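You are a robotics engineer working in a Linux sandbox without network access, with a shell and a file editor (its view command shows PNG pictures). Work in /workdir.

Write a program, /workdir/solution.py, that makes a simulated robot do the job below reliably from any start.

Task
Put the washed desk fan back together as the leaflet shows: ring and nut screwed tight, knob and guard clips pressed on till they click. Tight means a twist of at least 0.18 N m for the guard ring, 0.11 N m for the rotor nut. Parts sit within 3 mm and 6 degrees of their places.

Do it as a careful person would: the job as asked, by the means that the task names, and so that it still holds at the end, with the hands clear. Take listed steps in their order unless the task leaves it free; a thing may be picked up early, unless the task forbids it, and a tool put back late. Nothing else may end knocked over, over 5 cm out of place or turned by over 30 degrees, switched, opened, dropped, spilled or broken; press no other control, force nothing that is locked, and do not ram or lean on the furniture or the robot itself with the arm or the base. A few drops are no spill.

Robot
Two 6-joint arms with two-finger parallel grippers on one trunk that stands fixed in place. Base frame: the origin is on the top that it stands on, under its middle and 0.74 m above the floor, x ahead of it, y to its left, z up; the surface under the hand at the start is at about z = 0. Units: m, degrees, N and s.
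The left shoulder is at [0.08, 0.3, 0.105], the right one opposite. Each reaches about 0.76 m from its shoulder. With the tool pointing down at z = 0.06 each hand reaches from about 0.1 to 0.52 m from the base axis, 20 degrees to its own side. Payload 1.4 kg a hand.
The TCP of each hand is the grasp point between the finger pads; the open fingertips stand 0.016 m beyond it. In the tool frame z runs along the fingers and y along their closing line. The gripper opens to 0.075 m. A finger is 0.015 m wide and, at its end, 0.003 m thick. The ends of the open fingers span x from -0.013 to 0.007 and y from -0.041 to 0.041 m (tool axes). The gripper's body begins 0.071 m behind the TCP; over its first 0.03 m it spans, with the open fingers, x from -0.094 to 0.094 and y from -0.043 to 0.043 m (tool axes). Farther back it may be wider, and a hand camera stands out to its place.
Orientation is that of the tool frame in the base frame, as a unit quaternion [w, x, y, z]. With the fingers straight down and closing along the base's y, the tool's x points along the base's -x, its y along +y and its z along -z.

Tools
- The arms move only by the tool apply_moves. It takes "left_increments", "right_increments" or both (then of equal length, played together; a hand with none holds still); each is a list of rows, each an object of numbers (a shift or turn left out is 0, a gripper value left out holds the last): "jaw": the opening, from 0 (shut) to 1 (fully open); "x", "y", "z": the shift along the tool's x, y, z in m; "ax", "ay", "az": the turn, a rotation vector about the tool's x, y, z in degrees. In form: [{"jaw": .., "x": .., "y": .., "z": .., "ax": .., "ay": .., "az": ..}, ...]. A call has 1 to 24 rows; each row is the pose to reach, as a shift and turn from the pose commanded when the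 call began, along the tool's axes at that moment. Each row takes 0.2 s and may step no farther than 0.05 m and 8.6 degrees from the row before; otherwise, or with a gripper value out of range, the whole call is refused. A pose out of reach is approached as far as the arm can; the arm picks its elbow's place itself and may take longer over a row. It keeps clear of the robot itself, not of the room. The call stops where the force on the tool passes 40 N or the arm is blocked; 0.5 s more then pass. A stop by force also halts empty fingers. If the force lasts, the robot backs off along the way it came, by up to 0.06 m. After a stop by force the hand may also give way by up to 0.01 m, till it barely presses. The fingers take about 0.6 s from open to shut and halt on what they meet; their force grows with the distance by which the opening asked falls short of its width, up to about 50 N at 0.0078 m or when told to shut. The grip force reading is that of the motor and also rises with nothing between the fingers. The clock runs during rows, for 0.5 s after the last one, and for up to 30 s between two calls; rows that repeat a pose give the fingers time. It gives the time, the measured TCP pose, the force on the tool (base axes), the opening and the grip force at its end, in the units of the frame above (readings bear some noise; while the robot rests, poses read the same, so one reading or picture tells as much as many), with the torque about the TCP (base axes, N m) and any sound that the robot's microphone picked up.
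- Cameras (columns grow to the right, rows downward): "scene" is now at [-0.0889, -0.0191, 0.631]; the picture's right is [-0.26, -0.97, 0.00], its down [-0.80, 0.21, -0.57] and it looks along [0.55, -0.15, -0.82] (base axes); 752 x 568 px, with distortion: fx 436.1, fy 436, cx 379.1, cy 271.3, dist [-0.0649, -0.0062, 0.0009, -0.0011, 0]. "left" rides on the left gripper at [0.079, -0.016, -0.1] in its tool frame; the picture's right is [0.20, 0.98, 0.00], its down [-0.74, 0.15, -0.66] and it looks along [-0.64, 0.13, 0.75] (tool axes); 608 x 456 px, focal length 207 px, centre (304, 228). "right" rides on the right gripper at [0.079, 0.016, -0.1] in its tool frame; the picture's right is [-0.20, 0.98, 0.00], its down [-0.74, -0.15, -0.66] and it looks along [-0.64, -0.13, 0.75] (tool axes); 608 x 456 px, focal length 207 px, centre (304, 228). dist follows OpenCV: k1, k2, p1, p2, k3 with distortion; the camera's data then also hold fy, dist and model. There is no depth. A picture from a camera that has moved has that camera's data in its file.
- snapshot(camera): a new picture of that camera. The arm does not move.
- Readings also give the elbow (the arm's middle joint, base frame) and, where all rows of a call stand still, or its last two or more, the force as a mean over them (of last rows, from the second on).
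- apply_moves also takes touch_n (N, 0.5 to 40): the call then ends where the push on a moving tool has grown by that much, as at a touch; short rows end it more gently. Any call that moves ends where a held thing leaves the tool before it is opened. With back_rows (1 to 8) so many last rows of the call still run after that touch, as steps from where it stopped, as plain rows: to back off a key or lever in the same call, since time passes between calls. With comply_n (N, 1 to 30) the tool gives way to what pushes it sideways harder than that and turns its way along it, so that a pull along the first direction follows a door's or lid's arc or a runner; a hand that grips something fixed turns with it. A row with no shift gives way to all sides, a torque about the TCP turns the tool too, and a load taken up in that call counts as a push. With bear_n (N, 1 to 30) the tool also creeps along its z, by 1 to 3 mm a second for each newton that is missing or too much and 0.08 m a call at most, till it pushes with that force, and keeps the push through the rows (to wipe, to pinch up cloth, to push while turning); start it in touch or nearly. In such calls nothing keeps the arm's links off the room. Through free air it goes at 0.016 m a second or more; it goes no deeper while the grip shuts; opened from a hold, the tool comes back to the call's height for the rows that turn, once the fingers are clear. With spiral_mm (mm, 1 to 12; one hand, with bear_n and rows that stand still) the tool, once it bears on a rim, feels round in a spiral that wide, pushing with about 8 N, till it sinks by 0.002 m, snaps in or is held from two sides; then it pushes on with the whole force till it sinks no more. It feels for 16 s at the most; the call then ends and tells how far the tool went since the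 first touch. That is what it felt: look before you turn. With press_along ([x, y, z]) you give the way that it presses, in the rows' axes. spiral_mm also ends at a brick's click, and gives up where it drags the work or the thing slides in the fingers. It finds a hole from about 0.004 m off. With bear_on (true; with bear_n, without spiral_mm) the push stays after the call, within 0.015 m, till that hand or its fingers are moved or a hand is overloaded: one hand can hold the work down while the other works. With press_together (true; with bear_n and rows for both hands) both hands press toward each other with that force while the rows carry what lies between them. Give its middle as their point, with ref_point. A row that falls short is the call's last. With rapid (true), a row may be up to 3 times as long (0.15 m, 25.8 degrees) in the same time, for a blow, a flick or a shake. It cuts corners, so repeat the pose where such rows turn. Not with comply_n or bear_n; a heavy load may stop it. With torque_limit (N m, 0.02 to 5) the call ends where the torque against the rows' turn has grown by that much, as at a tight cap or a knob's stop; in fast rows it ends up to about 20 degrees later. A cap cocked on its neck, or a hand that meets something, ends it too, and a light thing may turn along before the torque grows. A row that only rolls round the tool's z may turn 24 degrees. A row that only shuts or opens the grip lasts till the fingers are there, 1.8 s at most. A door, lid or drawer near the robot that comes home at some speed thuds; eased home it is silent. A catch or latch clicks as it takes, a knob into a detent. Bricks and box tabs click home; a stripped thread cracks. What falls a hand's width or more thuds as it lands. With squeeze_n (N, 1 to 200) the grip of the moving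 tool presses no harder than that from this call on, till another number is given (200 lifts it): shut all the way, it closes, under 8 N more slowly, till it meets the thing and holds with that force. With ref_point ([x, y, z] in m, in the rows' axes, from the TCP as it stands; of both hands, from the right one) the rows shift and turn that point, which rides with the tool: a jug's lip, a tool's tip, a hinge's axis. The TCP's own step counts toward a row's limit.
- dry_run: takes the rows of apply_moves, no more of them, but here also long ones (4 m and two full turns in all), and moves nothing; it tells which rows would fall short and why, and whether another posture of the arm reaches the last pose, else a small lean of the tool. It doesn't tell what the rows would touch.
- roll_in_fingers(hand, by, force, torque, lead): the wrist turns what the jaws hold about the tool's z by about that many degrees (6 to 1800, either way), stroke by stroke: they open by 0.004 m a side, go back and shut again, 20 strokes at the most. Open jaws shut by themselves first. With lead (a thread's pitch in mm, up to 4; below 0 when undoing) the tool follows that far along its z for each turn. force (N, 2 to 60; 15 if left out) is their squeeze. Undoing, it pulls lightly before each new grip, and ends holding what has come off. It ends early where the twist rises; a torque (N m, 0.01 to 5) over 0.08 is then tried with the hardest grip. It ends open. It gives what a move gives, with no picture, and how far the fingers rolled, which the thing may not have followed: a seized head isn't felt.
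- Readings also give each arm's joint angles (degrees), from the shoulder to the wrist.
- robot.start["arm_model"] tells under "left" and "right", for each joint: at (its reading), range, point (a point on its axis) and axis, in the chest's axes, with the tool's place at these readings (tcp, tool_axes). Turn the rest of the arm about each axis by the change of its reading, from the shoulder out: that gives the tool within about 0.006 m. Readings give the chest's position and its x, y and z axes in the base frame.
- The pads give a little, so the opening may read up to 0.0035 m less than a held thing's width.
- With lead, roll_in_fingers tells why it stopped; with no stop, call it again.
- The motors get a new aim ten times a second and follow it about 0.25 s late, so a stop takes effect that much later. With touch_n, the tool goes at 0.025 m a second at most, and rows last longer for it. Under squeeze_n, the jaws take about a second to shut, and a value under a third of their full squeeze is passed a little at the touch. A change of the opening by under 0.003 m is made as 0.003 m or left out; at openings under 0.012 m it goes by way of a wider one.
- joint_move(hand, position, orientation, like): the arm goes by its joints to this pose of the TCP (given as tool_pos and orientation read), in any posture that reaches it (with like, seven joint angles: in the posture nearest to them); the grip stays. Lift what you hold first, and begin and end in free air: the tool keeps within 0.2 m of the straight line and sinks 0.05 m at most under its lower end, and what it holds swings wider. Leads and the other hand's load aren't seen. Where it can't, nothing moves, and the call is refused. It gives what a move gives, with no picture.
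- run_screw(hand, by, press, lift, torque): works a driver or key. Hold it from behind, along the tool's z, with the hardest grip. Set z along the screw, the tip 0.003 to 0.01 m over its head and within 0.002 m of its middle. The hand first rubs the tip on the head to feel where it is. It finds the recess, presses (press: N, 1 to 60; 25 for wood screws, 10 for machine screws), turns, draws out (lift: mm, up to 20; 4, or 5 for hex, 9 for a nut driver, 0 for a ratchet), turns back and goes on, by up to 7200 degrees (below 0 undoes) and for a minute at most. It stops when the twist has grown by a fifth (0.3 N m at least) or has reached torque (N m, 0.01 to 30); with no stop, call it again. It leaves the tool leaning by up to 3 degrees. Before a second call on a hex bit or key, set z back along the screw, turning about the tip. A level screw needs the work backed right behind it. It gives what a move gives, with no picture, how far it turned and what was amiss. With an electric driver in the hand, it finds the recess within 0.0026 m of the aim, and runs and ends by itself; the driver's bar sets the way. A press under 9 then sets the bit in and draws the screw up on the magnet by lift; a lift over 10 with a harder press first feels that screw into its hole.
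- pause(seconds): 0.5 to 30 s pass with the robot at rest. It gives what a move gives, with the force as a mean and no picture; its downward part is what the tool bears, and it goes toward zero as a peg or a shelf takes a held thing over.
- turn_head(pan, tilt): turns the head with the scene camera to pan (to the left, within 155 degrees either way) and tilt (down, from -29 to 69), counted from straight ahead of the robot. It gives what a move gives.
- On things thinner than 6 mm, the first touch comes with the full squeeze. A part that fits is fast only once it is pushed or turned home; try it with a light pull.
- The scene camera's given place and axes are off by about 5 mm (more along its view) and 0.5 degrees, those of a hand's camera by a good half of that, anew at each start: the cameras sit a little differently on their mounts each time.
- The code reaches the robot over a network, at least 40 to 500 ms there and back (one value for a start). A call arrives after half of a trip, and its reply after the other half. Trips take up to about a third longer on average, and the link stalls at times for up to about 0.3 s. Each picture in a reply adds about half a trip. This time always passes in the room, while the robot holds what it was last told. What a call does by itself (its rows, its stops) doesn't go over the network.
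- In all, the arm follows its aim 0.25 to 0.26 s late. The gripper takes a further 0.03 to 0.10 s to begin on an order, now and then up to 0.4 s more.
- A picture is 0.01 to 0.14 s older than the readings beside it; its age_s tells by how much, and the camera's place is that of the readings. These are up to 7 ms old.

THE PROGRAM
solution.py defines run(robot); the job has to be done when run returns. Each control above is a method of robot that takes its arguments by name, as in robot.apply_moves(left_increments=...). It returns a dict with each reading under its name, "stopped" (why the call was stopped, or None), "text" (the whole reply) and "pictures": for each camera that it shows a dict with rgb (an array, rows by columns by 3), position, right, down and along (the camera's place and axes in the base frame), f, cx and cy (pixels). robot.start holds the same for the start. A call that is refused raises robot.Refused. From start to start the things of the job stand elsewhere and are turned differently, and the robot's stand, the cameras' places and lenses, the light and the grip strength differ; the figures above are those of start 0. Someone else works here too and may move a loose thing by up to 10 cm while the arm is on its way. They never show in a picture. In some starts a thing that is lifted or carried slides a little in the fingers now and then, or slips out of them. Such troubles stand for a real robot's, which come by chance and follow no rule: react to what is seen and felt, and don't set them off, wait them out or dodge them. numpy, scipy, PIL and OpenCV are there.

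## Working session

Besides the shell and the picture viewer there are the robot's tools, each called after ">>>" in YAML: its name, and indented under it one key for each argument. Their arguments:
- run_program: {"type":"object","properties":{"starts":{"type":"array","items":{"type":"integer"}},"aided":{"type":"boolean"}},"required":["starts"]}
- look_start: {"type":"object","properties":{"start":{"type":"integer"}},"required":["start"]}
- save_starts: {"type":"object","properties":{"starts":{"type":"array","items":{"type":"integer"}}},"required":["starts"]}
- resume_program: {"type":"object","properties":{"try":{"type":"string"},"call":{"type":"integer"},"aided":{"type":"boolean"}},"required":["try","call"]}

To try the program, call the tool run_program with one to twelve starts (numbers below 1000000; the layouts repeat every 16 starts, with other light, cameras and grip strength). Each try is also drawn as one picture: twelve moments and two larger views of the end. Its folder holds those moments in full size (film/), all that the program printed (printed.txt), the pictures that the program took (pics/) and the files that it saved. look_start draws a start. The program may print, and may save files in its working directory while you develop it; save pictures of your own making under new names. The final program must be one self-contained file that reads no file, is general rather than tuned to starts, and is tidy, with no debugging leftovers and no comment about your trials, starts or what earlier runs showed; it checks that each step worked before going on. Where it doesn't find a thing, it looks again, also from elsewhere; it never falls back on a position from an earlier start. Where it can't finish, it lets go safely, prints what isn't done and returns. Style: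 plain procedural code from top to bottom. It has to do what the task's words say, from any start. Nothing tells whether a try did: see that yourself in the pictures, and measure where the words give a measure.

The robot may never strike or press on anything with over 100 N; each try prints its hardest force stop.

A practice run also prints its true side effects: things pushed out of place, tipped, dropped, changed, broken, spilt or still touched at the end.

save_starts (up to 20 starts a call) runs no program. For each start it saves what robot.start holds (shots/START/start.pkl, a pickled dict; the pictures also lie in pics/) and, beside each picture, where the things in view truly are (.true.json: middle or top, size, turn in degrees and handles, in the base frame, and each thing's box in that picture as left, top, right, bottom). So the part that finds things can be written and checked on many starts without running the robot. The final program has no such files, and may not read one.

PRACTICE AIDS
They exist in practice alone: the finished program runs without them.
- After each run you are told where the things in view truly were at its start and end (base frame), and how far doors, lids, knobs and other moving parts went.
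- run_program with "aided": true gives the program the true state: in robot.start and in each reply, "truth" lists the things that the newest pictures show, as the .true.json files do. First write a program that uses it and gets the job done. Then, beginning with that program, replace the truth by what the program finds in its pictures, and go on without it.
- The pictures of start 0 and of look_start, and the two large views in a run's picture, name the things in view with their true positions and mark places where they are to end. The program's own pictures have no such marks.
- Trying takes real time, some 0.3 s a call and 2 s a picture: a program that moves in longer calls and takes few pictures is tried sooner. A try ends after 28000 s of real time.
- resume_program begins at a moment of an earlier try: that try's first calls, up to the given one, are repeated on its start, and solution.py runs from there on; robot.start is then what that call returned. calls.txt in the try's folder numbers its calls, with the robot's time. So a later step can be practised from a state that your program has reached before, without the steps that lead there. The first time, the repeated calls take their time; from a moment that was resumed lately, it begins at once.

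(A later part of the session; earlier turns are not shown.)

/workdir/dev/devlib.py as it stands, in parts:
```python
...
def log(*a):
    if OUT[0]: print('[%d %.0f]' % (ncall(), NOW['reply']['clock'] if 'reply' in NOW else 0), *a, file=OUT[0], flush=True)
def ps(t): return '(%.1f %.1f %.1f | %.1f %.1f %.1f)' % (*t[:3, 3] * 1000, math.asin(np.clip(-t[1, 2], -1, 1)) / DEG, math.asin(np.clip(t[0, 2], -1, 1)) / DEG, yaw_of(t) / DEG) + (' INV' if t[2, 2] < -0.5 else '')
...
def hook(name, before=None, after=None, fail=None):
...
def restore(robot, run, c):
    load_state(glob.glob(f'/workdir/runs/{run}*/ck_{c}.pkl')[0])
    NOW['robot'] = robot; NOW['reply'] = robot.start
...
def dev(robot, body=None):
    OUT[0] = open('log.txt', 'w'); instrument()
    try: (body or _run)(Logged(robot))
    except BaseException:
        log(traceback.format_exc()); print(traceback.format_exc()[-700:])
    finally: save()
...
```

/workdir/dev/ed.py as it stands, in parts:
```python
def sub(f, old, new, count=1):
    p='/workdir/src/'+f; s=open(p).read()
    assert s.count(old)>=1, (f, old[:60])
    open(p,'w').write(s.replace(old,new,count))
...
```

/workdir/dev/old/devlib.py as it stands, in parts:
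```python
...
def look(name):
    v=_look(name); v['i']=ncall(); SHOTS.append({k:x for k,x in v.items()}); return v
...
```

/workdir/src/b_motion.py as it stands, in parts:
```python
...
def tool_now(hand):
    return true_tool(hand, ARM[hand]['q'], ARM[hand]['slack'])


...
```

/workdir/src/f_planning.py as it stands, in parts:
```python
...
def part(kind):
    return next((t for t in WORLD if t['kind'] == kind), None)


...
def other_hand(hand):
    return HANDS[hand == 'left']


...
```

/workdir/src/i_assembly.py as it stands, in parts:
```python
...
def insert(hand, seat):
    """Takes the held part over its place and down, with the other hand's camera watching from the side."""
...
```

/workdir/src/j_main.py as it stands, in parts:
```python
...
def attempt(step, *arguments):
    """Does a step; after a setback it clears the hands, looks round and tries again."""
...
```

```bash
cd /workdir; cat src/i_assembly.py; cat dev/devlib.py dev/hooks.py
```

```text
# ---------------------------------------------------------------- assembly

SEATS = {    # above the table: where the part ends, where it rests when just put on, the tops of what it passes over
    'knob': (22, 22, [32]), 'rear guard': (105, 105, [168, 121, 108.7]), 'ring': (109, 115, [168, 121]),
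    'rotor': (126, 126, [168]), 'nut': (156, 164, [168]), 'front guard': (153, 153, [167]), 'clip': (157, 157, [167])}
SNAPS = ('knob', 'clip')
PITCHES = {'ring': 3 * MM, 'nut': 1.25 * MM}
TIGHT = 0.5      # the twist that is read when a thread is surely tight: up to half of it is the joints' friction
BEARING = 14.    # the push on the fan while a thread is tightened
TAPS = np.array([(-0.6, 0), (-2, 0), (1, 0), (-0.6, 1.6), (-0.6, -1.6), (-3.2, 0), (2.2, 0), (-0.6, 3), (-0.6, -3)]) * MM


def work_spot(fan):
    """A pose of the body on bare wood, clear of the loose parts and within easy reach of both hands."""
    posts = posts_of(others_of(fan))[1:]
    outline, best = at_height(base_outline(0)[::4], 0), (math.inf, fan['pose'])
    spots = [upright((x, y, 0), yaw_of(fan['pose']) + turn * DEG)
             for x in np.arange(0.22, 0.33, 0.01) for y in np.arange(-0.2, 0.2, 0.01) for turn in range(-90, 91, 10)]
    for spot in [fan['pose']] + spots:
        base = apply(spot, outline)
        beside = (np.linalg.norm(base[:, None, :2] - posts[:, :2], axis=2) - posts[:, 2]).min(initial=1.)
        under = (np.linalg.norm(spot[:2, 3] - posts[:, :2], axis=1) - posts[:, 2]).min(initial=1.)
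        cost = (max(reach(hand, spot[:3, 3]) for hand in HANDS) + 0.8 * max(0., 0.26 - spot[0, 3])
                + 20 * max(0., 0.014 - depth_in('wood', base).min()) + 5 * max(0., 0.035 - beside) + 1.5 * max(0., 0.16 - under)
                + 5 * max(0., 0.1 - np.linalg.norm(base[:, :2], axis=1).min())
                + 0.025 * abs(wrap(yaw_of(spot) - yaw_of(fan['pose']))) + 0.02 * (spot is not fan['pose']))
        best = min(best, (cost, spot), key=lambda pair: pair[0])
    return best[1]


def place_body(kind):
    """Carries the body by its collar, just above the table, to where both hands reach all of the fan."""
    fan = part(kind)
    need(fan is not None, 'the body is not found')
    hand = min(HANDS, key=lambda h: reach(h, fan['pose'][:3, 3]))
    examine(hand, fan)
    fan['pose'] = upright(fan['pose'][:3, 3] * [1, 1, 0], yaw_of(fan['pose']))
    spot = work_spot(fan)
    if spot is fan['pose']:
        return
    merit, grip, _ = choose(hand, fan, [spot], 0.035)
    need(merit > 0, 'the body is out of reach')
    take(hand, fan, grip)
    weight = np.array([0, 0, 8., 0, 0, 0])
    for goal, stride in ((raised(tool_now(hand), 0.032), 0.008), (raised(spot @ grip, 0.032), 0.012), (raised(spot @ grip, -0.002), 0.005)):
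        corners = line(hand, goal)
        need(corners is not None, 'no way for the body')
        path = paced(hand, corners, stride)
        shares = np.minimum(1, np.linspace(3, 0, len(path))) if stride == 0.005 else np.ones(len(path))
        need(drive(hand, path, [share * weight for share in shares]), 'the body met something')
        carried(hand)
    let_go(hand)
    fan['pose'] = upright(fan['pose'][:3, 3] * [1, 1, 0], yaw_of(fan['pose']))
    examine(hand, fan)


def seats_for(kind):
    """The free places for this kind of part, in the body's frame."""
    height = SEATS[kind][0] * MM
    turn = upright((0, 0, 0), sum(yaw_of(t['seat']) for t in FITTED if t['kind'] == 'rear guard'))
    if kind == 'clip':
        seats = [turn @ pose((*pin * MM, height)) for pin in PINS]
        return [s for s in seats if all(norm(s[:3, 3] - t['seat'][:3, 3]) > 0.02 for t in FITTED)]
    return [pose((*KNOB_PIN * MM, height))] if kind == 'knob' else [turn @ pose(UP * height)]


def at_level(place, height):
    return raised(place, height - place[2, 3])


def measure(hand, eyes):
    """The held part's pose in the body's frame, as these cameras see it."""
    fan, views = part('body'), [look(eye) for eye in eyes]
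    for _ in range(2):
        fan['doubt'] = np.array([3 * MM, 3 * MM, 2 * MM, 0.3 * DEG, 0.3 * DEG, 1 * DEG])
        see_load(hand, views, fan)
        if seen_well(fan):
            break
        find_fan(views, [RIGID, LOOSE])
    return inv(fan['pose']) @ ARM[hand]['load']['pose']


def tool_for(hand, place):
    """The tool's pose that has the held part at this place in the body's frame; a round part keeps its turn."""
    item, goal = carried(hand), part('body')['pose'] @ place
    step = gap(item['pose'], goal)
    if not item['shape']['folds']:
        step[3:] = np.cross(item['pose'][:3, 2], goal[:3, 2])
    return nudged(item['pose'], step) @ inv(item['grip'])


def line_up(hand, eyes, place, across):
    """Brings the held part, by sight, to where a dip of 5 mm takes it to this place in the body's frame."""
    item = ARM[hand]['load']
    turn = (0.6 if 'guard' in item['kind'] else 1.5) * DEG
    for count in range(5):
        now, origin = measure(hand, eyes), item['grip'][:3, 3]
        above = now[2, 3] - place[2, 3]
        miss = (part('body')['pose'] @ now)[:3, 3] + above * dip_way(hand, origin)[0] - (part('body')['pose'] @ place)[:3, 3]
        tool = tool_for(hand, place)
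        askew = norm(gap(tool_now(hand), tool)[3:])
        if 1.5 * MM < above < 8 * MM and norm(miss[:2]) < across * (1 + 0.3 * count) and askew < turn + 1.2 * DEG:
            break
        if above > 0.012 or norm(miss[:2]) > 0.008:
            need(glide(hand, raised(tool, 0.007)), f"cannot bring the {item['kind']} over its place")
        settle(hand, tool, origin, 0.6 * across, 2 * MM, turn, hover=0.005, tries=4)


def downward(hand, point, force):
    """The force and the torque at the TCP for a push straight down on this point."""
    return force * np.concatenate([-UP, np.cross(point - tool_now(hand)[:3, 3], -UP)])


def press(hand, point, first, last):
    """Pushes down on what the fingers hold, with a force that goes from the first value to the last."""
    return drive(hand, [ARM[hand]['q']] * 3, [downward(hand, point, force) for force in ((first + last) / 2, last, last)])


def insert(hand, seat):
    """Takes the held part over its place and down, with the other hand's camera watching from the side."""
    item, fan = carried(hand), part('body')
    kind = item['kind']
    rest, gates = SEATS[kind][1] * MM, np.array(SEATS[kind][2]) * MM
    over = fan['pose'] @ at_level(seat, gates[0] + 0.016)
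    need(travel(hand, motor_angles(hand, over @ inv(item['grip']))), f'no way over the place of the {kind}')
    carried(hand)
    radius = min(GRIPS[kind][2] / 2, 14) if kind != 'front guard' else 90
    sights = apply(fan['pose'] @ at_level(seat, gates[-1]), np.vstack([dots(radius, 0, 4), dots(radius, 18, 6)]))
    eyes = [hand, other_hand(hand) if watch(other_hand(hand), sights) else 'scene']
    for gate in gates[:-1]:
        line_up(hand, eyes, at_level(seat, gate), 2.5 * MM if gate == gates[0] else 1 * MM)
    for tap in TAPS:
        aside = rot(UP * (heading_of(tool_now(hand)) - yaw_of(fan['pose'])))[:, :2] @ (tap * (kind != 'rear guard' or 0.4))
        line_up(hand, eyes, pose(aside) @ at_level(seat, gates[-1]), 0.8 * MM)
        hover = ARM[hand]['q']
        dip(hand, item['grip'][:3, 3], carried(hand)['pose'][2, 3] - fan['pose'][2, 3] - gates[-1] + 0.008)
        now = measure(hand, eyes)
        if now[2, 3] > gates[-1] - 2 * MM and norm((now - seat)[:2, 3]) < 2 * MM:
            press(hand, middle_of(item), 3, 8)
            now = measure(hand, eyes)
        if now[2, 3] < gates[-1] - 2 * MM:
            break
        drive(hand, paced(hand, [ARM[hand]['q'], hover], 0.005))
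    need(now[2, 3] < gates[-1] - 2 * MM, f'the {kind} does not go on')
    if now[2, 3] > rest + 2.5 * MM:
        glide(hand, tool_for(hand, at_level(seat, rest - 0.002)), 0.006, learn=False)
    return eyes


def press_home(hand):
    """Presses harder and harder till the part clicks."""
    force = 3
    while not any(sound in NOW['heard'] for sound in ('snap', 'click')):
        item = carried(hand)
        need(force < 34 and press(hand, middle_of(item), force, force + 3), f"the {item['kind']} does not click")
        force += 3
    press(hand, middle_of(carried(hand)), force, 0)
    return True


def sits(views, item):
    """Tells whether a part is seen level on its seat, and notes how it is turned."""
    fan = part('body')
    item['pose'] = fan['pose'] @ item['seat']
    views = find_fan(views, [RIGID, LOOSE])
    item['pose'] = fan['pose'] @ item['seat']
    item['doubt'] = np.array([0.7 * MM, 0.7 * MM, 2.5 * MM, 1.5 * DEG, 1.5 * DEG, 2 * DEG])
    fit(views, [item], others_of(item), sways=[RIGID] * 2)
    now = inv(fan['pose']) @ item['pose']
    item['seat'] = upright(item['seat'][:3, 3], yaw_of(now if item['kind'] in ('rear guard', 'rotor') else item['seat']))
    return (item['fits'] > 0.25 and (item['lugs'] > 0.4 or 'guard' not in item['kind'])
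            and abs((now - item['seat'])[2, 3]) < 3 * MM and lean_of(now) < 4 * DEG)


def widest_stroke(hand, item):
    """The merit of the best stroke with which this hand can turn the part, its angle, its first heading and the tool's tilt."""
    place = part('body')['pose'] @ item['seat']
    room, strokes = room_at(hand, item, place), [(-9., 0., 0., 0.)]
    for tilt in np.radians(range(8, 41, 4)):
        count = 0
        for heading in bearing(hand, place[:3, 3]) + np.radians(range(-65, 66, 5)):
            easy = ease(hand, item, pose(place[:3, 3]) @ grip_on(item['kind'], heading, tilt), 0.045, room, BEARING) > 0.3
            count = count + 1 if easy else 0
            if count > 4:
                strokes.append(((count - 1) * 5 * DEG - 2 * tilt, (count - 1) * 5 * DEG, heading, tilt))
    return max(strokes)


def swing(hand, tools, **options):
    """Takes the tool through these poses, which lie close together."""
    corners = [ARM[hand]['q']]
    for tool in tools:
        corners.append(motor_angles(hand, tool, corners[-1]))
        need(margin(hand, corners[-1]) > 0, 'the turn is out of reach')
    return drive(hand, paced(hand, corners, 0.03), **options)


def twist(hand):
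    """The torque against a clockwise turn, with the joints' friction in it."""
    return NOW['reply'][hand + '_wrist_torque'][2]


def tighten(hand, tools):
    """Creeps through these poses till the twist stays high enough. It bears down, so that the fan does not turn along."""
    point, last, tight = apply(tool_now(hand), PINCH), 0., False
    press(hand, point, 0, BEARING)
    for tool in tools:
        q = motor_angles(hand, tool, ARM[hand]['q'])
        if tight or margin(hand, q) < 0 or not drive(hand, [q] * 2, [downward(hand, point, BEARING)] * 2):
            break
        now = twist(hand)
        last, tight = now, now > TIGHT and last > 0.7 * TIGHT
    press(hand, point, BEARING, 0)
    return tight


def screw(kind):
    """Screws a part down clockwise, stroke by stroke: briskly at first, and slowly where the seat is near."""
    fan, item = part('body'), next(t for t in FITTED if t['kind'] == kind)
    seat, rest = np.array(SEATS[kind][:2]) * MM
    whole = 2 * math.pi * math.ceil((rest - seat) / PITCHES[kind] - 0.5)
    need(all([park(hand) for hand in HANDS]), 'an arm is in the way')
    (_, stroke, first, tilt), hand = max((widest_stroke(hand, item), hand) for hand in HANDS)
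    need(stroke > 0, f'no room to turn the {kind}')

    def grip(heading, turned):
        height = rest - (rest - seat) * min(1., turned / whole) + MM
        return pose(apply(fan['pose'], UP * height)) @ grip_on(kind, heading, tilt)

    def arc(start, end, rate, step=8 * DEG):
        headings = np.linspace(start, end, 2 + int(abs(end - start) / step))[1:]
        return [grip(h, item['turned'] + rate * (start - h)) for h in headings]

    set_jaw(hand, opening_for(item))
    need(travel(hand, motor_angles(hand, raised(grip(first - stroke / 2, item['turned']), 0.045))), f'no way to the {kind}')
    find_fan([look(hand)], [RIGID])
    need(glide(hand, raised(grip(first - stroke / 2, item['turned']), 0.002)), f'no way down to the {kind}')
    tight, resisted = False, False
    while not tight and item['turned'] < 1.5 * whole + math.pi:
        to_go = whole - item['turned'] - 10 * DEG
        slowly = resisted or -120 * DEG < to_go < 6 * DEG
        span = min(stroke, 45 * DEG if slowly else to_go if to_go > 0 else math.pi)
        start, here = first - (stroke - span) / 2, first + wrap(heading_of(tool_now(hand)) - first)
        need(swing(hand, arc(here, start, 0), learn=True), f'the fingers caught on the {kind}')
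        settle(hand, grip(start, item['turned']), PINCH, 1 * MM, 1 * MM, 2 * DEG, tries=2)
        set_jaw(hand, 0.)
        need(holds(hand, item), f'missed the {kind}')
        before = heading_of(tool_now(hand))
        if slowly:
            tight, resisted = tighten(hand, arc(start, start - span, 1, 2.5 * DEG)), False
        else:
            resisted = not swing(hand, arc(start, start - span, 1), torque_limit=0.25) or twist(hand) > 0.3
            drive(hand, [ARM[hand]['q']] * 2)
        item['turned'] += wrap(before - heading_of(tool_now(hand)))
        set_jaw(hand, opening_for(item))
    rise(hand, 0.06)
    need(tight, f'the {kind} does not get tight')
    item['seat'] = at_level(item['seat'], seat)
    need(sits([look(hand)], item), f'the {kind} is not down on its seat')
    del item['turned']
    fan['shape'] = fan_shape()


def mount(kind):
    """Fetches a part, puts it on the fan and checks it."""
    fan = part('body')
    need(fan is not None, 'the fan is not found')
    fan['pose'] = upright(fan['pose'][:3, 3] * [1, 1, 0], yaw_of(fan['pose']))
    seat, rest, gates = SEATS[kind]
    hand, goal = fetch(kind, [fan['pose'] @ s for s in seats_for(kind)], (gates[0] - seat + 20) * MM, 24 if kind in SNAPS else 8)
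    item, NOW['heard'] = carried(hand), ''
    item['seat'] = at_level(inv(fan['pose']) @ goal, rest * MM)
    eyes = insert(hand, item['seat'])
    clicked = kind in SNAPS and press_home(hand)
    let_go(hand)
    need(clicked or sits([look(eye) for eye in eyes], item), f'the {kind} does not sit right')
    if kind in PITCHES:
        item['turned'] = 0.
    WORLD[:] = others_of(item)
    FITTED.append(item)
    fan['shape'] = fan_shape()
# development glue: loads src/*.py into one namespace and logs what it does
import glob, pickle, time, os, sys, traceback
_SRC = os.environ.get('FAN_SRC', '/workdir/src')
for _f in sorted(glob.glob(_SRC + '/*.py')):
    exec(compile(open(_f).read(), _f, 'exec'), globals())
np.set_printoptions(precision=2, suppress=True, linewidth=200)
CALLS = [0]; DRAWN = []; SHOTS = {}; TRUTH = {}; OUT = [None]; REPLIES = []
NAMES = {'desk fan body': 'body', 'rear guard': 'rear guard', 'fan rotor': 'rotor', 'front guard': 'front guard', 'speed knob': 'knob', 'guard ring': 'ring', 'rotor nut': 'nut', 'guard clip': 'clip'}
def ncall(): return CALLS[0]
def log(*a):
    if OUT[0]: print('[%d %.0f]' % (ncall(), NOW['reply']['clock'] if 'reply' in NOW else 0), *a, file=OUT[0], flush=True)
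def ps(t): return '(%.1f %.1f %.1f | %.1f %.1f %.1f)' % (*t[:3, 3] * 1000, math.asin(np.clip(-t[1, 2], -1, 1)) / DEG, math.asin(np.clip(t[0, 2], -1, 1)) / DEG, yaw_of(t) / DEG) + (' INV' if t[2, 2] < -0.5 else '')
def true_pose(t):
    y = t['yaw'] * DEG; p = np.array(t['centre']); p[2] = t['foot_top_z'][0]
    if t['name'] == 'desk fan body': y -= math.pi / 2; p[:2] -= 0.034 * np.array([math.cos(y), math.sin(y)])
    return upright(p, y)
def truly(kind, near):
    T = [t for t in TRUTH.get('now', []) if NAMES.get(t['name']) == kind]
    if not T: return ''
    t = min(T, key=lambda t: norm(np.array(t['centre']) - near[:3, 3])); p = true_pose(t)
    return 'T(%.0f %.0f %.0f | tilt %s yaw %.0f)' % (*p[:3, 3] * 1e3, t.get('tilt'), yaw_of(p) / DEG)
class Logged:
    def __init__(s, robot): s._r = robot; s.start = robot.start; s.Refused = robot.Refused
    def __getattr__(s, n):
        def f(**kw):
            try: r = getattr(s._r, n)(**kw)
            except s.Refused as e:
                CALLS[0] += 1; log('REFUSED', n, e); raise
            CALLS[0] += 1
            if 'truth' in r and r.get('pictures'): TRUTH['now'] = r['truth']
            REPLIES.append((CALLS[0], n, {k: v for k, v in r.items() if k not in ('pictures', 'truth', 'text')}))
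            odd = [l for l in r['text'].split('\n') if any(k in l.lower() for k in ('heard', 'stopped', 'reach', 'leant', 'left the', 'blocked', 'slid', 'slip'))]
            if odd or r['stopped']: log('  >>', n, r['stopped'], '|'.join(odd)[:300])
            return r
        return f
def hook(name, before=None, after=None, fail=None):
    f = globals()[name]
    def g(*a, **k):
        if before: before(*a, **k)
        try: r = f(*a, **k)
        except RuntimeError:
            if fail: fail(*a, **k)
            raise
        if after: after(r, *a, **k)
        return r
    globals()[name] = g
def slim(v): return {k: x for k, x in v.items() if isinstance(k, str) and k not in ('smooth', 'marks', 'looks', 'matches', 'maps', 'rgb')}
def slim_thing(t): return {k: t[k] for k in ('kind', 'shape', 'pose', 'fits') if k in t}
def checkpoint(name):
    pickle.dump((ARM, STAND, WORLD, FITTED, FLOOR, {k: v for k, v in NOW.items() if k not in ('robot', 'reply')}, ncall()), open('ck_%d.pkl' % ncall(), 'wb'))
    log('CK', name, 'cpu %.0f' % time.process_time())
def load_state(path):
    a, s, w, fi, fl, n, c = pickle.load(open(path, 'rb'))
    ARM.update(a); STAND.update(s); WORLD[:] = w; FITTED[:] = fi; FLOOR.update(fl); NOW.update(n); CALLS[0] = c
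    for t in WORLD + FITTED: t['shape'] = SHAPES[t['kind']]
    if part('body') is not None: part('body')['shape'] = fan_shape()
def restore(robot, run, c):
    load_state(glob.glob(f'/workdir/runs/{run}*/ck_{c}.pkl')[0])
    NOW['robot'] = robot; NOW['reply'] = robot.start
def save():
    pickle.dump((ARM, STAND, SHOTS, DRAWN, REPLIES), open('shots.pkl', 'wb'))
def dn(): return 'd%d' % (len(DRAWN) - 1)
def instrument():
    exec(open('/workdir/dev/hooks.py').read(), globals())
def dev(robot, body=None):
    OUT[0] = open('log.txt', 'w'); instrument()
    try: (body or _run)(Logged(robot))
    except BaseException:
        log(traceback.format_exc()); print(traceback.format_exc()[-700:])
    finally: save()
_run = run
def rest_of(robot, run, c, first):
    restore(robot, run, c)
    for t in WORLD: t.setdefault('lugs', 1.)
    steps = list(STEPS)[first:]
    while steps and attempt(*steps[0]): steps.pop(0)
    attempt(empty_hands); print('left', len(steps))
def _shot(v, name): v['i'] = ncall(); SHOTS[ncall()] = slim(v)
hook('look', after=_shot)
hook('fit', after=lambda vs, views, things, others=(), **k: DRAWN.append(([slim(v) for v in vs], [slim_thing(t) for t in things], [slim_thing(t) for t in others])))
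hook('need', before=lambda c, t: c or log('TROUBLE', t))
hook('attempt', before=lambda step, *a: (log('=====', step.__name__, *a), checkpoint(str(a))))
hook('calibrate', after=lambda n, v: log('calibrate', n.astype(int)))
hook('level_stand', after=lambda r, v: log('stand', ps(STAND['pose'])))
hook('find_parts', after=lambda r, *a: log('found', ' '.join('%s %.2f (%.0f %.0f)' % (t['kind'], t.get('merit', 0), *t['pose'][:2, 3] * 1e3) for t in WORLD), 'back %.2f' % FLOOR['back'], {h: round(v, 2) for h, v in FLOOR['side'].items()}))
_ex = lambda hand, item: log('examine', hand, item['kind'], ps(item['pose']), 'f%.2f' % item['fits'], truly(item['kind'], item['pose']), dn())
hook('examine', after=lambda r, *a: _ex(*a), fail=_ex)
hook('find_fan', after=lambda r, *a: log('fan', ps(part('body')['pose']), 'f%.2f l%.2f' % (part('body')['fits'], part('body')['lugs']), dn()))
hook('work_spot', after=lambda r, f: log('spot', ps(r)))
def _ch(r, hand, item, goals, lift, force=0):
    if r[1] is None: return log('choose', hand, item['kind'], 'none')
    T, G = item['pose'] @ r[1], r[2] @ r[1]
    log('choose', hand, item['kind'], 'merit %.2f tilt %.0f aside %.0f %.0f' % (r[0], math.acos(-T[2, 2]) / DEG, wrap(heading_of(T) - bearing(hand, T[:3, 3])) / DEG, wrap(heading_of(G) - bearing(hand, G[:3, 3])) / DEG), 'pinch', apply(r[1], PINCH) * 1e3)
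hook('choose', after=_ch)
hook('take', after=lambda r, hand, item, grip: log('take', hand, item['kind'], 'f%.2f gap %.1f' % (item['fits'], finger_gap(hand) * 1e3), 'grip err', gap(inv(grip), item['grip'])[:3] * 1e3, dn()),
     fail=lambda hand, item, grip: log('take failed f%.2f gap %.1f' % (item['fits'], finger_gap(hand) * 1e3), dn()))
_G = [None]
def _sl(hand, views, fan=None, **k):
    item = ARM[hand]['load']; g = gap(_G[0], item['grip'])
    log('  load', item['kind'], 'f%.2f' % item['fits'], 'dgrip', np.round(np.r_[g[:3] * 1e3, g[3:] / DEG], 1), *(['rel', ps(inv(fan['pose']) @ item['pose']), 'fan f%.2f l%.2f' % (fan['fits'], fan['lugs'])] if fan else []), dn())
hook('see_load', before=lambda hand, *a, **k: _G.__setitem__(0, ARM[hand]['load']['grip'].copy()), after=lambda r, *a, **k: _sl(*a, **k), fail=_sl)
hook('watch', after=lambda r, hand, s: log('watch', hand, r, 'dist %.0f' % (1e3 * norm(apply(tool_now(hand), ARM[hand]['camera'][:3, 3]) - s.mean(0)))))
hook('travel', after=lambda r, hand, q: r or log('no travel', hand, None if q is None else ps(true_tool(hand, q))))
hook('line_up', before=lambda hand, eyes, place, across: log('line_up', ps(place)))
hook('dip', after=lambda r, hand, p, d: log('  dip %.1f' % (d * 1e3), r, NOW['reply'][hand + '_ft_force']))
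hook('press', after=lambda r, hand, p, a, b: log('  press', a, b, r, NOW['reply'][hand + '_ft_force'], 'z %.1f' % (tool_now(hand)[2, 3] * 1e3)))
def _in(views, item):
    log('inspect', item['kind'], ps(inv(part('body')['pose']) @ item['pose']), 'f%.2f l%.2f' % (item['fits'], item.get('lugs', 0)), truly(item['kind'], item['pose']), truly('body', item['pose']), dn())
hook('sits', after=lambda r, *a: _in(*a), fail=_in)
hook('widest_stroke', after=lambda r, hand, item: log('stroke', hand, np.degrees(r[1:])))
hook('twist', after=lambda r, hand: _TW.append('%.0f:%.2f' % (heading_of(tool_now(hand)) / DEG, r)))
_TW = []
def _sj(r, hand, opening):
    if _TW: log('  twists', ' '.join(dict.fromkeys(_TW)), 'turned', [round(t['turned'] / DEG) for t in FITTED if 'turned' in t]); _TW.clear()
hook('set_jaw', after=_sj)
hook('turn_over', before=lambda hand, item: log('turn_over', hand, ps(item['pose'])))
hook('hand_across', before=lambda hand, item, *a: log('hand_across', hand, ps(item['pose'])))
hook('put_down', before=lambda hand, tools: log('put_down', hand, len(tools), ps(tools[0] @ ARM[hand]['load']['grip'])))
hook('map_rims', after=lambda r, v, item: len(FLOOR['rims']) and log('  rim at %.0f' % (1e3 * np.linalg.norm(FLOOR['rims'][:, :2] - item['pose'][:2, 3], axis=1).min())))
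```

```bash
cd /workdir; ls runs | tail -8; cat solution.py; grep -n "press\|=====\|CK\|heard" runs/038_start147*/log.txt | tail -60 | cut -c1-150
```

```text
036_start144
036_start145
036_start146
036_start147
036_start148
036_start149
037_start147
038_start147
import sys; sys.path.insert(0, '/workdir/dev')
import devlib
from devlib import *
def body(robot):
    restore(robot, '036_start147', 549)
    h = 'left'; devlib.park(h); q0 = ARM[h]['q'].copy()
    log('before', (ARM[h]['aim'] - ARM[h]['q']) / DEG)
    q = q0.copy(); q[3] = 97 * DEG
    log(devlib.play(h, [q]), NOW['reply']['text'][:200], ARM[h]['q'] / DEG)
    devlib.swing_to(h, q0); log('after', (q0 - ARM[h]['q']) / DEG, (ARM[h]['aim'] - ARM[h]['q']) / DEG)
    steps = list(STEPS)[9:]
    for t in WORLD: t.setdefault('lugs', 1.)
    steps = [(devlib.mount, 'clip')] * 4
    while steps and devlib.attempt(*steps[0]): steps.pop(0)
    devlib.attempt(devlib.empty_hands); print('left', len(steps))
def run(robot): devlib.dev(robot, body)
11:[553 1104] ===== mount clip
12:[553 1104] CK ('clip',) cpu 1
36:[630 1255]   press 3 6 True [0.7, -0.4, 8.2] z 178.7
37:[631 1256]   press 6 9 True [1.0, 0.6, 11.8] z 177.9
38:[632 1257]   press 9 12 True [-0.3, -0.2, 12.2] z 176.4
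39:[633 1257]   >> apply_moves None heard: snap
40:[633 1258]   press 12 15 True [0.9, -1.2, 13.6] z 173.0
41:[634 1260]   press 15 0 True [-1.5, 2.0, -0.7] z 178.4
42:[637 1265] ===== mount clip
43:[637 1265] CK ('clip',) cpu 15
56:[685 1349]   press 3 6 True [0.7, 0.4, 6.9] z 176.6
57:[686 1350]   press 6 9 True [0.3, 1.4, 10.3] z 176.1
58:[687 1352]   press 9 12 True [1.6, 0.8, 11.6] z 175.8
59:[688 1353]   press 12 15 True [1.2, 0.0, 15.9] z 174.1
60:[689 1354]   press 15 18 True [1.4, -1.8, 16.8] z 172.0
61:[690 1354]   >> apply_moves None heard: snap
62:[690 1355]   press 18 21 True [0.0, -0.3, 20.2] z 169.5
63:[691 1357]   press 21 0 True [0.4, -0.7, 1.0] z 175.5
64:[694 1362] ===== mount clip
65:[694 1362] CK ('clip',) cpu 23
76:[727 1423]   press 3 6 True [0.6, -1.7, 6.1] z 178.0
77:[728 1425]   press 6 9 True [1.7, -3.1, 10.9] z 177.1
78:[729 1426]   press 9 12 True [-1.7, 2.0, 8.7] z 175.8
79:[730 1426]   >> apply_moves None heard: snap
80:[730 1427]   press 12 15 True [-0.7, 0.5, 14.4] z 174.1
81:[731 1429]   press 15 0 True [-4.0, 4.4, -3.9] z 177.7
82:[734 1434] ===== mount clip
83:[734 1434] CK ('clip',) cpu 29
95:[773 1501]   press 3 6 True [-0.7, -1.8, 2.7] z 178.2
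96:[774 1502]   press 6 9 True [0.3, 1.9, 8.1] z 177.5
97:[775 1503]   press 9 12 True [1.7, 3.1, 11.7] z 177.2
98:[776 1505]   press 12 15 True [0.1, 0.3, 12.4] z 176.5
99:[777 1506]   press 15 18 True [0.5, 0.7, 16.0] z 174.5
100:[778 1507]   press 18 21 True [-0.7, -1.3, 16.2] z 172.2
101:[779 1508]   press 21 24 True [-1.9, -0.7, 20.3] z 169.4
102:[780 1510]   press 24 27 True [0.0, 0.7, 24.2] z 167.1
103:[781 1511]   press 27 30 True [-2.1, -1.1, 25.1] z 163.4
104:[782 1512]   press 30 33 True [-1.0, -0.4, 29.8] z 162.6
105:[783 1512]   >> apply_moves None heard: snap
106:[783 1514]   press 33 36 True [-0.9, -0.4, 32.1] z 161.1
107:[784 1515]   press 36 0 True [-2.8, -0.8, 4.3] z 174.9
108:[787 1520] ===== empty_hands
109:[787 1520] CK () cpu 36
```

```bash
cd /workdir; cat > solution.py <<'EOF'
import sys; sys.path.insert(0, '/workdir/dev')
import devlib
from devlib import *
def body(robot):
    restore(robot, '038_start147', 734)
    for t in WORLD: t.setdefault('lugs', 1.)
    def after(r, hand, p, a, b):
        if b in (6, 15, 24, 30, 0):
            devlib.look(other_hand(hand)); devlib.look('scene')
            log('   tool', ps(tool_now(hand)), [(t['name'], np.round(np.array(t['centre']) * 1e3, 1).tolist(), t.get('tilt')) for t in TRUTH['now'] if 'guard' in t['name'] or 'body' in t['name']])
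    devlib.hook('press', after=after)
    devlib.attempt(devlib.mount, 'clip')
def run(robot): devlib.dev(robot, body)
EOF
head -3 runs/038_start147/calls.txt; sed -n '733,736p' runs/038_start147/calls.txt | cut -c1-100
```

```text
1 2.5 s apply_moves
2 5.0 s apply_moves
3 7.1 s apply_moves
733 1431.3 s apply_moves
734 1433.5 s apply_moves
735 1439.2 s apply_moves
736 1440.5 s apply_moves
```

>>> resume_program:
  try: "038_start147"
  call: 734
  aided: true

```text
start 147: the program ran to its end; ended at 1503 s after 44 calls; force stops 0; side effects: none; picture: runs/039_start147/film.png
truly, at the start (base frame, m): desk fan body middle [0.422, -0.052, 0.084], turned -90.0 degrees; rear guard middle [0.376, 0.378, 0.036], turned -179.0 degrees; fan rotor middle [0.304, -0.279, 0.02], turned -55.0 degrees; front guard middle [0.447, -0.432, 0.029], turned -90.0 degrees; speed knob middle [0.245, 0.217, 0.013], turned -8.0 degrees; guard ring middle [0.475, 0.165, 0.011], turned -90.0 degrees; rotor nut middle [0.407, 0.185, 0.015], turned -52.0 degrees; guard clip middle [0.202, 0.264, 0.007], turned 85.0 degrees; guard clip middle [0.329, 0.165, 0.013], turned 155.0 degrees; guard clip middle [0.464, -0.311, 0.013], turned 121.0 degrees; guard clip middle [0.327, -0.431, 0.013], turned -129.0 degrees; left fan tray middle [0.385, 0.275, 0.006], turned -90.0 degrees; right fan tray middle [0.385, -0.365, 0.006], turned -90.0 degrees; daisy t-shirt middle [0.332, 0.587, 0.044], its own corners (two of the hem, then the upper outer ends) [[0.34, 0.493, 0.003], [0.314, 0.597, 0.002], [0.461, 0.506, 0.012], [0.273, 0.518, 0.001]], the middle of its top edge [0.364, 0.697, 0.005], 12% lying open; desk fan leaflet middle [0.647, -0.045, 0.133], turned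 -90.0 degrees
truly, at the end (base frame, m): desk fan body middle [0.24, 0.001, 0.084], turned -111.0 degrees; rear guard middle [0.272, -0.011, 0.136], turned 159.0 degrees; fan rotor middle [0.272, -0.011, 0.141], turned -10.0 degrees; front guard middle [0.272, -0.01, 0.177], turned -21.0 degrees; speed knob middle [0.168, 0.029, 0.03], turned -92.0 degrees; guard ring middle [0.272, -0.011, 0.115], turned -148.0 degrees; rotor nut middle [0.272, -0.011, 0.166], turned -94.0 degrees; guard clip middle [0.231, 0.082, 0.165], turned 23.0 degrees; guard clip middle [0.312, -0.103, 0.165], turned 125.0 degrees; guard clip middle [0.364, 0.03, 0.165], turned 150.0 degrees; guard clip middle [0.179, -0.051, 0.165], turned -145.0 degrees; left fan tray middle [0.385, 0.275, 0.006], turned -90.0 degrees; desk fan leaflet middle [0.647, -0.045, 0.133], turned -90.0 degrees; right fan tray middle [0.385, -0.365, 0.006], turned -90.0 degrees
```

```bash
cd /workdir; cut -c1-260 runs/039_start147/log.txt | tail -42
```

```text
[734 1433] ===== mount clip
[734 1433] CK ('clip',) cpu 1
[742 1452] examine right clip (463.8 -307.9 5.6 | -1.3 -0.8 10.8) f0.99 T(464 -311 5 | tilt 0 yaw 121) d9
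[742 1452] choose right clip merit 0.43 tilt 25 aside 2 -19 pinch [ 0.   -0.   10.92]
[750 1468] take right clip f0.98 gap 13.3 grip err [ 1.55 -0.   -0.77] d10
[752 1470]   load clip f0.97 dgrip [-0.6  0.1 -0.2 -0.   0.3  0. ] d11
[755 1483] watch left True dist 259
[755 1483] line_up (-70.1 -71.9 167.0 | -0.0 0.0 -119.2)
[757 1483]   load clip f1.00 dgrip [-0.4  0.   0.4  0.  -0.3  0. ] rel (-66.8 -69.5 180.7 | 0.1 0.0 -118.4) fan f0.68 l0.60 d12
[760 1486]   load clip f1.00 dgrip [ 0.   0.  -0.   0.   0.1 -0. ] rel (-69.6 -71.4 172.3 | 0.4 -0.0 -118.4) fan f0.67 l0.63 d13
[761 1489]   dip 13.3 True [1.1, 1.4, 2.8]
[763 1489]   load clip f0.72 dgrip [ 0.1  0.  -0.   0.   0.3 -0. ] rel (-70.5 -71.7 158.8 | 2.5 -0.9 -118.8) fan f0.68 l0.58 d14
[764 1491]   press 3 6 True [1.3, 0.8, 7.1] z 177.3
[766 1491]    tool (359.2 31.3 177.3 | -10.1 19.7 24.8) INV [('desk fan body', [240.0, 1.0, 84.0], 0), ('rear guard', [271.0, -11.0, 136.0], 0), ('front guard', [271.0, -11.0, 177.0], 0), ('guard ring', [272.0, -11.0, 115.0], 0), ('guard clip', [231.0, 82.0, 1
[767 1493]   press 6 9 True [-4.0, -4.1, 5.0] z 176.7
[768 1494]   press 9 12 True [-2.3, -2.1, 9.9] z 176.0
[769 1495]   press 12 15 True [-1.6, -1.1, 12.8] z 174.7
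[771 1495]    tool (361.2 33.9 174.7 | -10.2 19.7 25.8) INV [('desk fan body', [241.0, 3.0, 85.0], 2), ('rear guard', [273.0, -7.0, 137.0], 2), ('front guard', [273.0, -6.0, 178.0], 2), ('guard ring', [273.0, -8.0, 116.0], 2), ('guard clip', [233.0, 86.0, 164.
[772 1497]   press 15 18 True [-1.9, -1.0, 14.2] z 172.1
[773 1497]   >> apply_moves None heard: snap
[773 1498]   press 18 21 True [-0.8, -0.7, 19.9] z 170.4
[774 1500]   press 21 0 True [-0.9, -0.3, 3.0] z 174.4
[776 1500]    tool (364.1 40.2 174.4 | -10.9 19.7 29.3) INV [('desk fan body', [242.0, 6.0, 87.0], 4), ('rear guard', [275.0, -2.0, 138.0], 4), ('front guard', [276.0, 1.0, 179.0], 4), ('guard ring', [275.0, -4.0, 117.0], 4), ('guard clip', [235.0, 92.0, 163.0
```

```bash
cd /workdir; python - <<'EOF'
import sys; sys.path.insert(0,'dev')
from ed import *
sub('src/i_assembly.py', '''    """The force and the torque at the TCP for a push straight down on this point."""
    return force * np.concatenate([-UP, np.cross(point - tool_now(hand)[:3, 3], -UP)])
''', '''    """The force and the torque at the TCP for a push down on this point. High up and off the fan's axis it slants
    inward, so that it passes through the base and does not tip the fan."""
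    way = 12.5 * point[2] * (part('body')['pose'][:3, 3] - point) * [1, 1, 0] - UP
    return force * np.concatenate([way, np.cross(point - tool_now(hand)[:3, 3], way)])
''')
EOF
cat dev/ed.py; sed -i 's/if b in (6, 15, 24, 30, 0)/if b in (9, 15, 21, 27, 0)/; s/if .guard. in t\[.name.\] or .body. in t\[.name.\]/if "body" in t["name"]/' solution.py; cat solution.py | tail -6
```

```text
def sub(f, old, new, count=1):
    p='/workdir/src/'+f; s=open(p).read()
    assert s.count(old)>=1, (f, old[:60])
    open(p,'w').write(s.replace(old,new,count))
def between(f, start, end, new):
    p='/workdir/src/'+f; s=open(p).read()
    i=s.index(start); j=s.index(end,i) if end else len(s)
    open(p,'w').write(s[:i]+new+s[j:])
        if b in (9, 15, 21, 27, 0):
            devlib.look(other_hand(hand)); devlib.look('scene')
            log('   tool', ps(tool_now(hand)), [(t['name'], np.round(np.array(t['centre']) * 1e3, 1).tolist(), t.get('tilt')) for t in TRUTH['now'] if "body" in t["name"]])
    devlib.hook('press', after=after)
    devlib.attempt(devlib.mount, 'clip')
def run(robot): devlib.dev(robot, body)Traceback (most recent call last):
  File "<stdin>", line 3, in <module>
  File "/workdir/dev/ed.py", line 2, in sub
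    p='/workdir/src/'+f; s=open(p).read()
                           ~~~~^^^
FileNotFoundError: [Errno 2] No such file or directory: '/workdir/src/src/i_assembly.py'
```

>>> resume_program:
  try: "038_start147"
  call: 734
  aided: true

```text
start 147: the program ran to its end; ended at 2024 s after 301 calls; force stops 0; side effects: none; picture: runs/040_start147/film.png
truly, at the start (base frame, m): desk fan body middle [0.422, -0.052, 0.084], turned -90.0 degrees; rear guard middle [0.376, 0.378, 0.036], turned -179.0 degrees; fan rotor middle [0.304, -0.279, 0.02], turned -55.0 degrees; front guard middle [0.447, -0.432, 0.029], turned -90.0 degrees; speed knob middle [0.245, 0.217, 0.013], turned -8.0 degrees; guard ring middle [0.475, 0.165, 0.011], turned -90.0 degrees; rotor nut middle [0.407, 0.185, 0.015], turned -52.0 degrees; guard clip middle [0.202, 0.264, 0.007], turned 85.0 degrees; guard clip middle [0.329, 0.165, 0.013], turned 155.0 degrees; guard clip middle [0.464, -0.311, 0.013], turned 121.0 degrees; guard clip middle [0.327, -0.431, 0.013], turned -129.0 degrees; left fan tray middle [0.385, 0.275, 0.006], turned -90.0 degrees; right fan tray middle [0.385, -0.365, 0.006], turned -90.0 degrees; daisy t-shirt middle [0.332, 0.587, 0.044], its own corners (two of the hem, then the upper outer ends) [[0.34, 0.493, 0.003], [0.314, 0.597, 0.002], [0.461, 0.506, 0.012], [0.273, 0.518, 0.001]], the middle of its top edge [0.364, 0.697, 0.005], 12% lying open; desk fan leaflet middle [0.647, -0.045, 0.133], turned -90.0 degrees
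truly, at the end (base frame, m): desk fan body middle [0.447, -0.036, 0.084], turned 157.0 degrees; rear guard middle [0.434, -0.067, 0.136], turned 68.0 degrees; fan rotor middle [0.434, -0.067, 0.141], turned -102.0 degrees; front guard middle [0.434, -0.066, 0.177], turned -112.0 degrees; speed knob middle [0.478, 0.036, 0.03], turned 176.0 degrees; guard ring middle [0.434, -0.067, 0.115], turned 120.0 degrees; rotor nut middle [0.434, -0.067, 0.166], turned 174.0 degrees; guard clip middle [0.341, -0.106, 0.165], turned 34.0 degrees; guard clip middle [0.473, -0.16, 0.165], turned 156.0 degrees; guard clip middle [0.395, 0.026, 0.165], turned 124.0 degrees; desk fan leaflet middle [0.654, -0.046, 0.133], turned -90.0 degrees; right fan tray middle [0.385, -0.366, 0.006], turned -90.0 degrees
Setback: the clip does not click.
Setback: the fan is not where it was.
Setback: the clip does not click.
```

```bash
cd /workdir; cut -c1-200 runs/040_start147/log.txt | tail -18
```

```text
[1008 2000] watch left True dist 250
[1008 2000] line_up (-71.1 -72.5 167.0 | -0.0 0.0 100.8)
[1010 2000]   load clip f0.91 dgrip [ 0.2  0.   0.1 -0.   0.8  0. ] rel (-72.1 -71.2 184.0 | -0.8 0.9 99.9) fan f0.70 l0.75 d77
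[1014 2004]   load clip f0.80 dgrip [ 0.2 -0.1 -0.2  0.   0.4 -0. ] rel (-71.9 -71.4 171.9 | -0.4 0.6 100.6) fan f0.70 l0.74 d78
[1015 2007]   dip 13.1 True [-4.2, 0.3, -2.3]
[1017 2007]   load clip f0.83 dgrip [ 2.3  0.2 -1.9  0.6  6.8  0.4] rel (-73.7 -72.7 158.5 | -0.2 7.9 99.9) fan f0.68 l0.75 d80
[1018 2009]   press 3 6 True [3.4, -0.5, 8.5] z 175.3
[1019 2010]   press 6 9 True [-1.7, 0.2, 8.1] z 174.7
[1021 2010]    tool (471.1 -165.5 174.7 | -42.5 7.3 81.9) INV [('desk fan body', [447.0, -36.0, 84.0], 0)]
[1022 2012]   press 9 12 True [-1.8, 0.8, 10.8] z 173.7
[1023 2014]   press 12 15 True [-1.2, -0.6, 13.6] z 172.4
[1025 2014]    tool (474.3 -166.9 172.4 | -41.7 7.7 80.5) INV [('desk fan body', [449.0, -37.0, 85.0], 2)]
[1026 2015]   press 15 18 True [0.5, -1.1, 17.6] z 169.8
[1027 2015]   >> apply_moves None heard: snap
[1027 2017]   press 18 21 True [-0.1, -0.2, 19.8] z 168.8
[1029 2017]    tool (478.6 -169.3 168.8 | -40.7 8.4 78.6) INV [('desk fan body', [453.0, -38.0, 87.0], 4)]
[1030 2019]   press 21 0 True [-4.4, -0.3, 0.5] z 173.8
[1032 2019]    tool (475.1 -165.1 173.8 | -42.4 7.8 81.0) INV [('desk fan body', [449.0, -37.0, 85.0], 1)]
```

```bash
cd /workdir; grep -c . runs/040_start147/log.txt; grep -v "  load\|line_up" runs/040_start147/log.txt | cut -c1-170 | head -90; grep -n "12.5" src/i_assembly.py
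```

```text
174
[734 1433] ===== mount clip
[734 1433] CK ('clip',) cpu 1
[742 1452] examine right clip (463.7 -308.1 6.0 | -0.5 -1.4 9.1) f0.97 T(464 -311 5 | tilt 0 yaw 121) d9
[742 1452] choose right clip merit 0.43 tilt 25 aside 0 -19 pinch [ 0.   -0.   10.92]
[749 1466] take right clip f0.96 gap 13.3 grip err [-0.17 -0.   -0.21] d10
[754 1481] watch left True dist 260
[770 1498]   dip 13.0 True [-3.7, -1.8, 1.5]
[774 1502]   press 3 6 True [2.1, 2.0, 8.3] z 177.9
[775 1504]   press 6 9 True [0.6, 1.4, 10.8] z 177.4
[777 1504]    tool (359.7 29.8 177.4 | -11.0 22.2 26.8) INV [('desk fan body', [240.0, 1.0, 84.0], 0)]
[778 1506]   press 9 12 True [-0.7, -0.1, 10.0] z 176.6
[779 1507]   press 12 15 True [-2.4, -1.5, 12.7] z 175.7
[781 1507]    tool (360.2 30.6 175.7 | -11.0 22.3 26.6) INV [('desk fan body', [241.0, 2.0, 85.0], 1)]
[782 1509]   press 15 18 True [-1.0, -0.3, 14.8] z 173.8
[783 1510]   press 18 21 True [-0.3, -0.2, 18.8] z 171.1
[785 1510]    tool (363.1 36.6 171.1 | -11.7 22.3 29.1) INV [('desk fan body', [242.0, 7.0, 87.0], 4)]
[786 1512]   press 21 24 True [-2.2, -1.8, 20.5] z 168.9
[787 1513]   press 24 27 True [0.5, 0.4, 25.1] z 164.3
[789 1513]    tool (364.9 37.1 164.3 | -10.8 22.0 26.1) INV [('desk fan body', [244.0, 7.0, 88.0], 4)]
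[790 1515]   press 27 30 True [-1.3, -1.7, 28.3] z 162.7
[791 1516]   press 30 33 True [-2.2, -3.2, 29.0] z 161.6
[792 1518]   press 33 36 True [-1.1, -1.5, 32.2] z 158.6
[792 1518] TROUBLE the clip does not click
[796 1525] put_down right 7 (464.6 -308.1 6.2 | -0.5 -1.4 9.1)
[802 1542]   dip 4.0 True [-3.0, 0.4, 8.2]
[805 1544]   >> apply_moves None heard: thud
[827 1590] found body 0.63 (270 -8) clip 0.73 (509 -219) back 0.56 {'left': np.float64(0.6), 'right': np.float64(0.65)}
[833 1603]   rim at 28
[833 1603] examine right clip (511.7 -222.3 12.5 | -30.7 -59.3 150.8) f0.66 T(507 -224 2 | tilt 87 yaw -116) d25
[833 1603] turn_over right (511.7 -222.3 12.5 | -30.7 -59.3 150.8)
[843 1620] take right clip f0.88 gap 13.3 grip err [-3.39 -0.    0.44] d26
[845 1622] put_down right 6 (334.6 -316.0 5.2 | 13.3 -18.2 -141.1)
[850 1635]   dip 4.0 True [0.9, 1.0, 4.1]
[859 1653] examine right clip (334.3 -314.6 6.7 | 0.6 -0.5 1.2) f0.98 T(335 -317 5 | tilt 0 yaw -7) d37
[859 1653] choose right clip merit 0.37 tilt 29 aside 4 -19 pinch [ 0.    0.   11.11]
[866 1666] take right clip f0.92 gap 13.3 grip err [-0.69  0.   -0.55] d38
[871 1682] watch left True dist 221
[873 1682] TROUBLE the fan is not where it was
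[877 1691] put_down right 7 (333.8 -314.3 6.7 | 0.5 -0.5 1.2)
[880 1700]   dip 4.0 True [-2.0, 0.0, 2.7]
[905 1747] found body 0.51 (434 -60) clip 0.87 (332 -312) back 0.56 {'left': np.float64(0.6), 'right': np.float64(0.65)}
[911 1762] examine right clip (332.3 -313.2 6.7 | 0.5 -0.4 -3.8) f0.98 T(333 -316 5 | tilt 0 yaw -7) d57
[911 1762] choose right clip merit 0.16 tilt 44 aside -42 52 pinch [-0.    0.   11.48]
[912 1770] choose left clip none
[912 1770] hand_across right (332.3 -313.2 6.7 | 0.5 -0.4 -3.8)
[912 1770] choose right clip merit 0.97 tilt 16 aside -1 -1 pinch [-0.   -0.   10.42]
[912 1770] choose left clip none
[912 1770] choose right clip merit 0.12 tilt 40 aside -1 52 pinch [-0.    0.   11.45]
[912 1770] choose right clip merit 0.96 tilt 16 aside -1 2 pinch [-0.   -0.   10.42]
[912 1770] choose left clip none
[912 1770] choose right clip merit 0.12 tilt 40 aside 2 52 pinch [-0.    0.   11.45]
[912 1770] choose right clip merit 0.97 tilt 16 aside -1 -2 pinch [-0.   -0.   10.42]
[912 1770] choose left clip none
[912 1770] choose right clip merit 0.12 tilt 40 aside -2 52 pinch [-0.    0.   11.45]
[912 1770] choose right clip merit 0.97 tilt 16 aside -1 1 pinch [-0.   -0.   10.42]
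[912 1770] choose left clip none
[912 1770] choose right clip merit 0.12 tilt 40 aside 1 52 pinch [-0.    0.   11.45]
[912 1770] choose right clip merit 0.96 tilt 16 aside -1 4 pinch [-0.   -0.   10.42]
[912 1770] choose left clip none
[912 1770] choose right clip merit 0.12 tilt 40 aside 4 52 pinch [-0.   -0.   11.45]
[912 1770] choose right clip merit 0.99 tilt 16 aside -1 4 pinch [-0.   -0.   10.42]
[912 1770] choose left clip none
[912 1770] choose right clip merit 0.12 tilt 40 aside 4 52 pinch [ 0.    0.   11.45]
[912 1770] choose right clip merit 0.99 tilt 16 aside -1 -2 pinch [-0.   -0.   10.42]
[912 1770] choose left clip none
[912 1770] choose right clip merit 0.12 tilt 40 aside -2 52 pinch [-0.   -0.   11.45]
[912 1770] choose right clip merit 0.79 tilt 40 aside -1 -61 pinch [-0.   -0.   11.45]
[912 1770] choose left clip none
[912 1770] choose right clip merit 0.11 tilt 40 aside -61 52 pinch [-0.    0.   11.45]
[912 1770] choose right clip merit 0.98 tilt 16 aside -1 1 pinch [-0.   -0.   10.42]
[912 1770] choose left clip none
[912 1770] choose right clip merit 0.12 tilt 40 aside 1 52 pinch [-0.    0.   11.45]
[912 1770] choose right clip merit 0.99 tilt 16 aside -1 4 pinch [-0.   -0.   10.42]
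[912 1770] choose left clip none
[912 1770] choose right clip merit 0.12 tilt 40 aside 4 52 pinch [ 0.    0.   11.45]
[912 1770] choose right clip merit 0.98 tilt 16 aside -1 -4 pinch [-0.   -0.   10.42]
[912 1770] choose left clip none
[912 1770] choose right clip merit 0.12 tilt 40 aside -5 52 pinch [ 0.    0.   11.45]
[918 1810] take right clip f0.93 gap 13.3 grip err [0.3  0.   0.33] d58
[923 1825] watch left True dist 253
[925 1825] fan (431.8 -64.3 -0.2 | -0.3 0.3 66.3) f0.68 l0.73 d61
[933 1837]   dip 12.0 True [-2.6, 0.9, -1.2]
[937 1841]   press 3 6 True [-2.1, 0.4, 2.4] z 177.2
[938 1842]   press 6 9 True [-4.3, 1.3, 5.2] z 176.6
[940 1842]    tool (468.1 -166.4 176.6 | -39.5 12.9 71.1) INV [('desk fan body', [447.0, -36.0, 84.0], 0)]
[941 1844]   press 9 12 True [-0.7, 0.3, 12.1] z 175.9
[942 1845]   press 12 15 True [-0.6, -0.6, 12.6] z 174.7
[944 1845]    tool (468.9 -167.7 174.7 | -39.0 13.3 69.6) INV [('desk fan body', [449.0, -36.0, 85.0], 1)]
[945 1847]   press 15 18 True [1.4, 0.9, 14.8] z 172.5
[946 1848]   press 18 21 True [1.3, 0.6, 19.7] z 169.2
```

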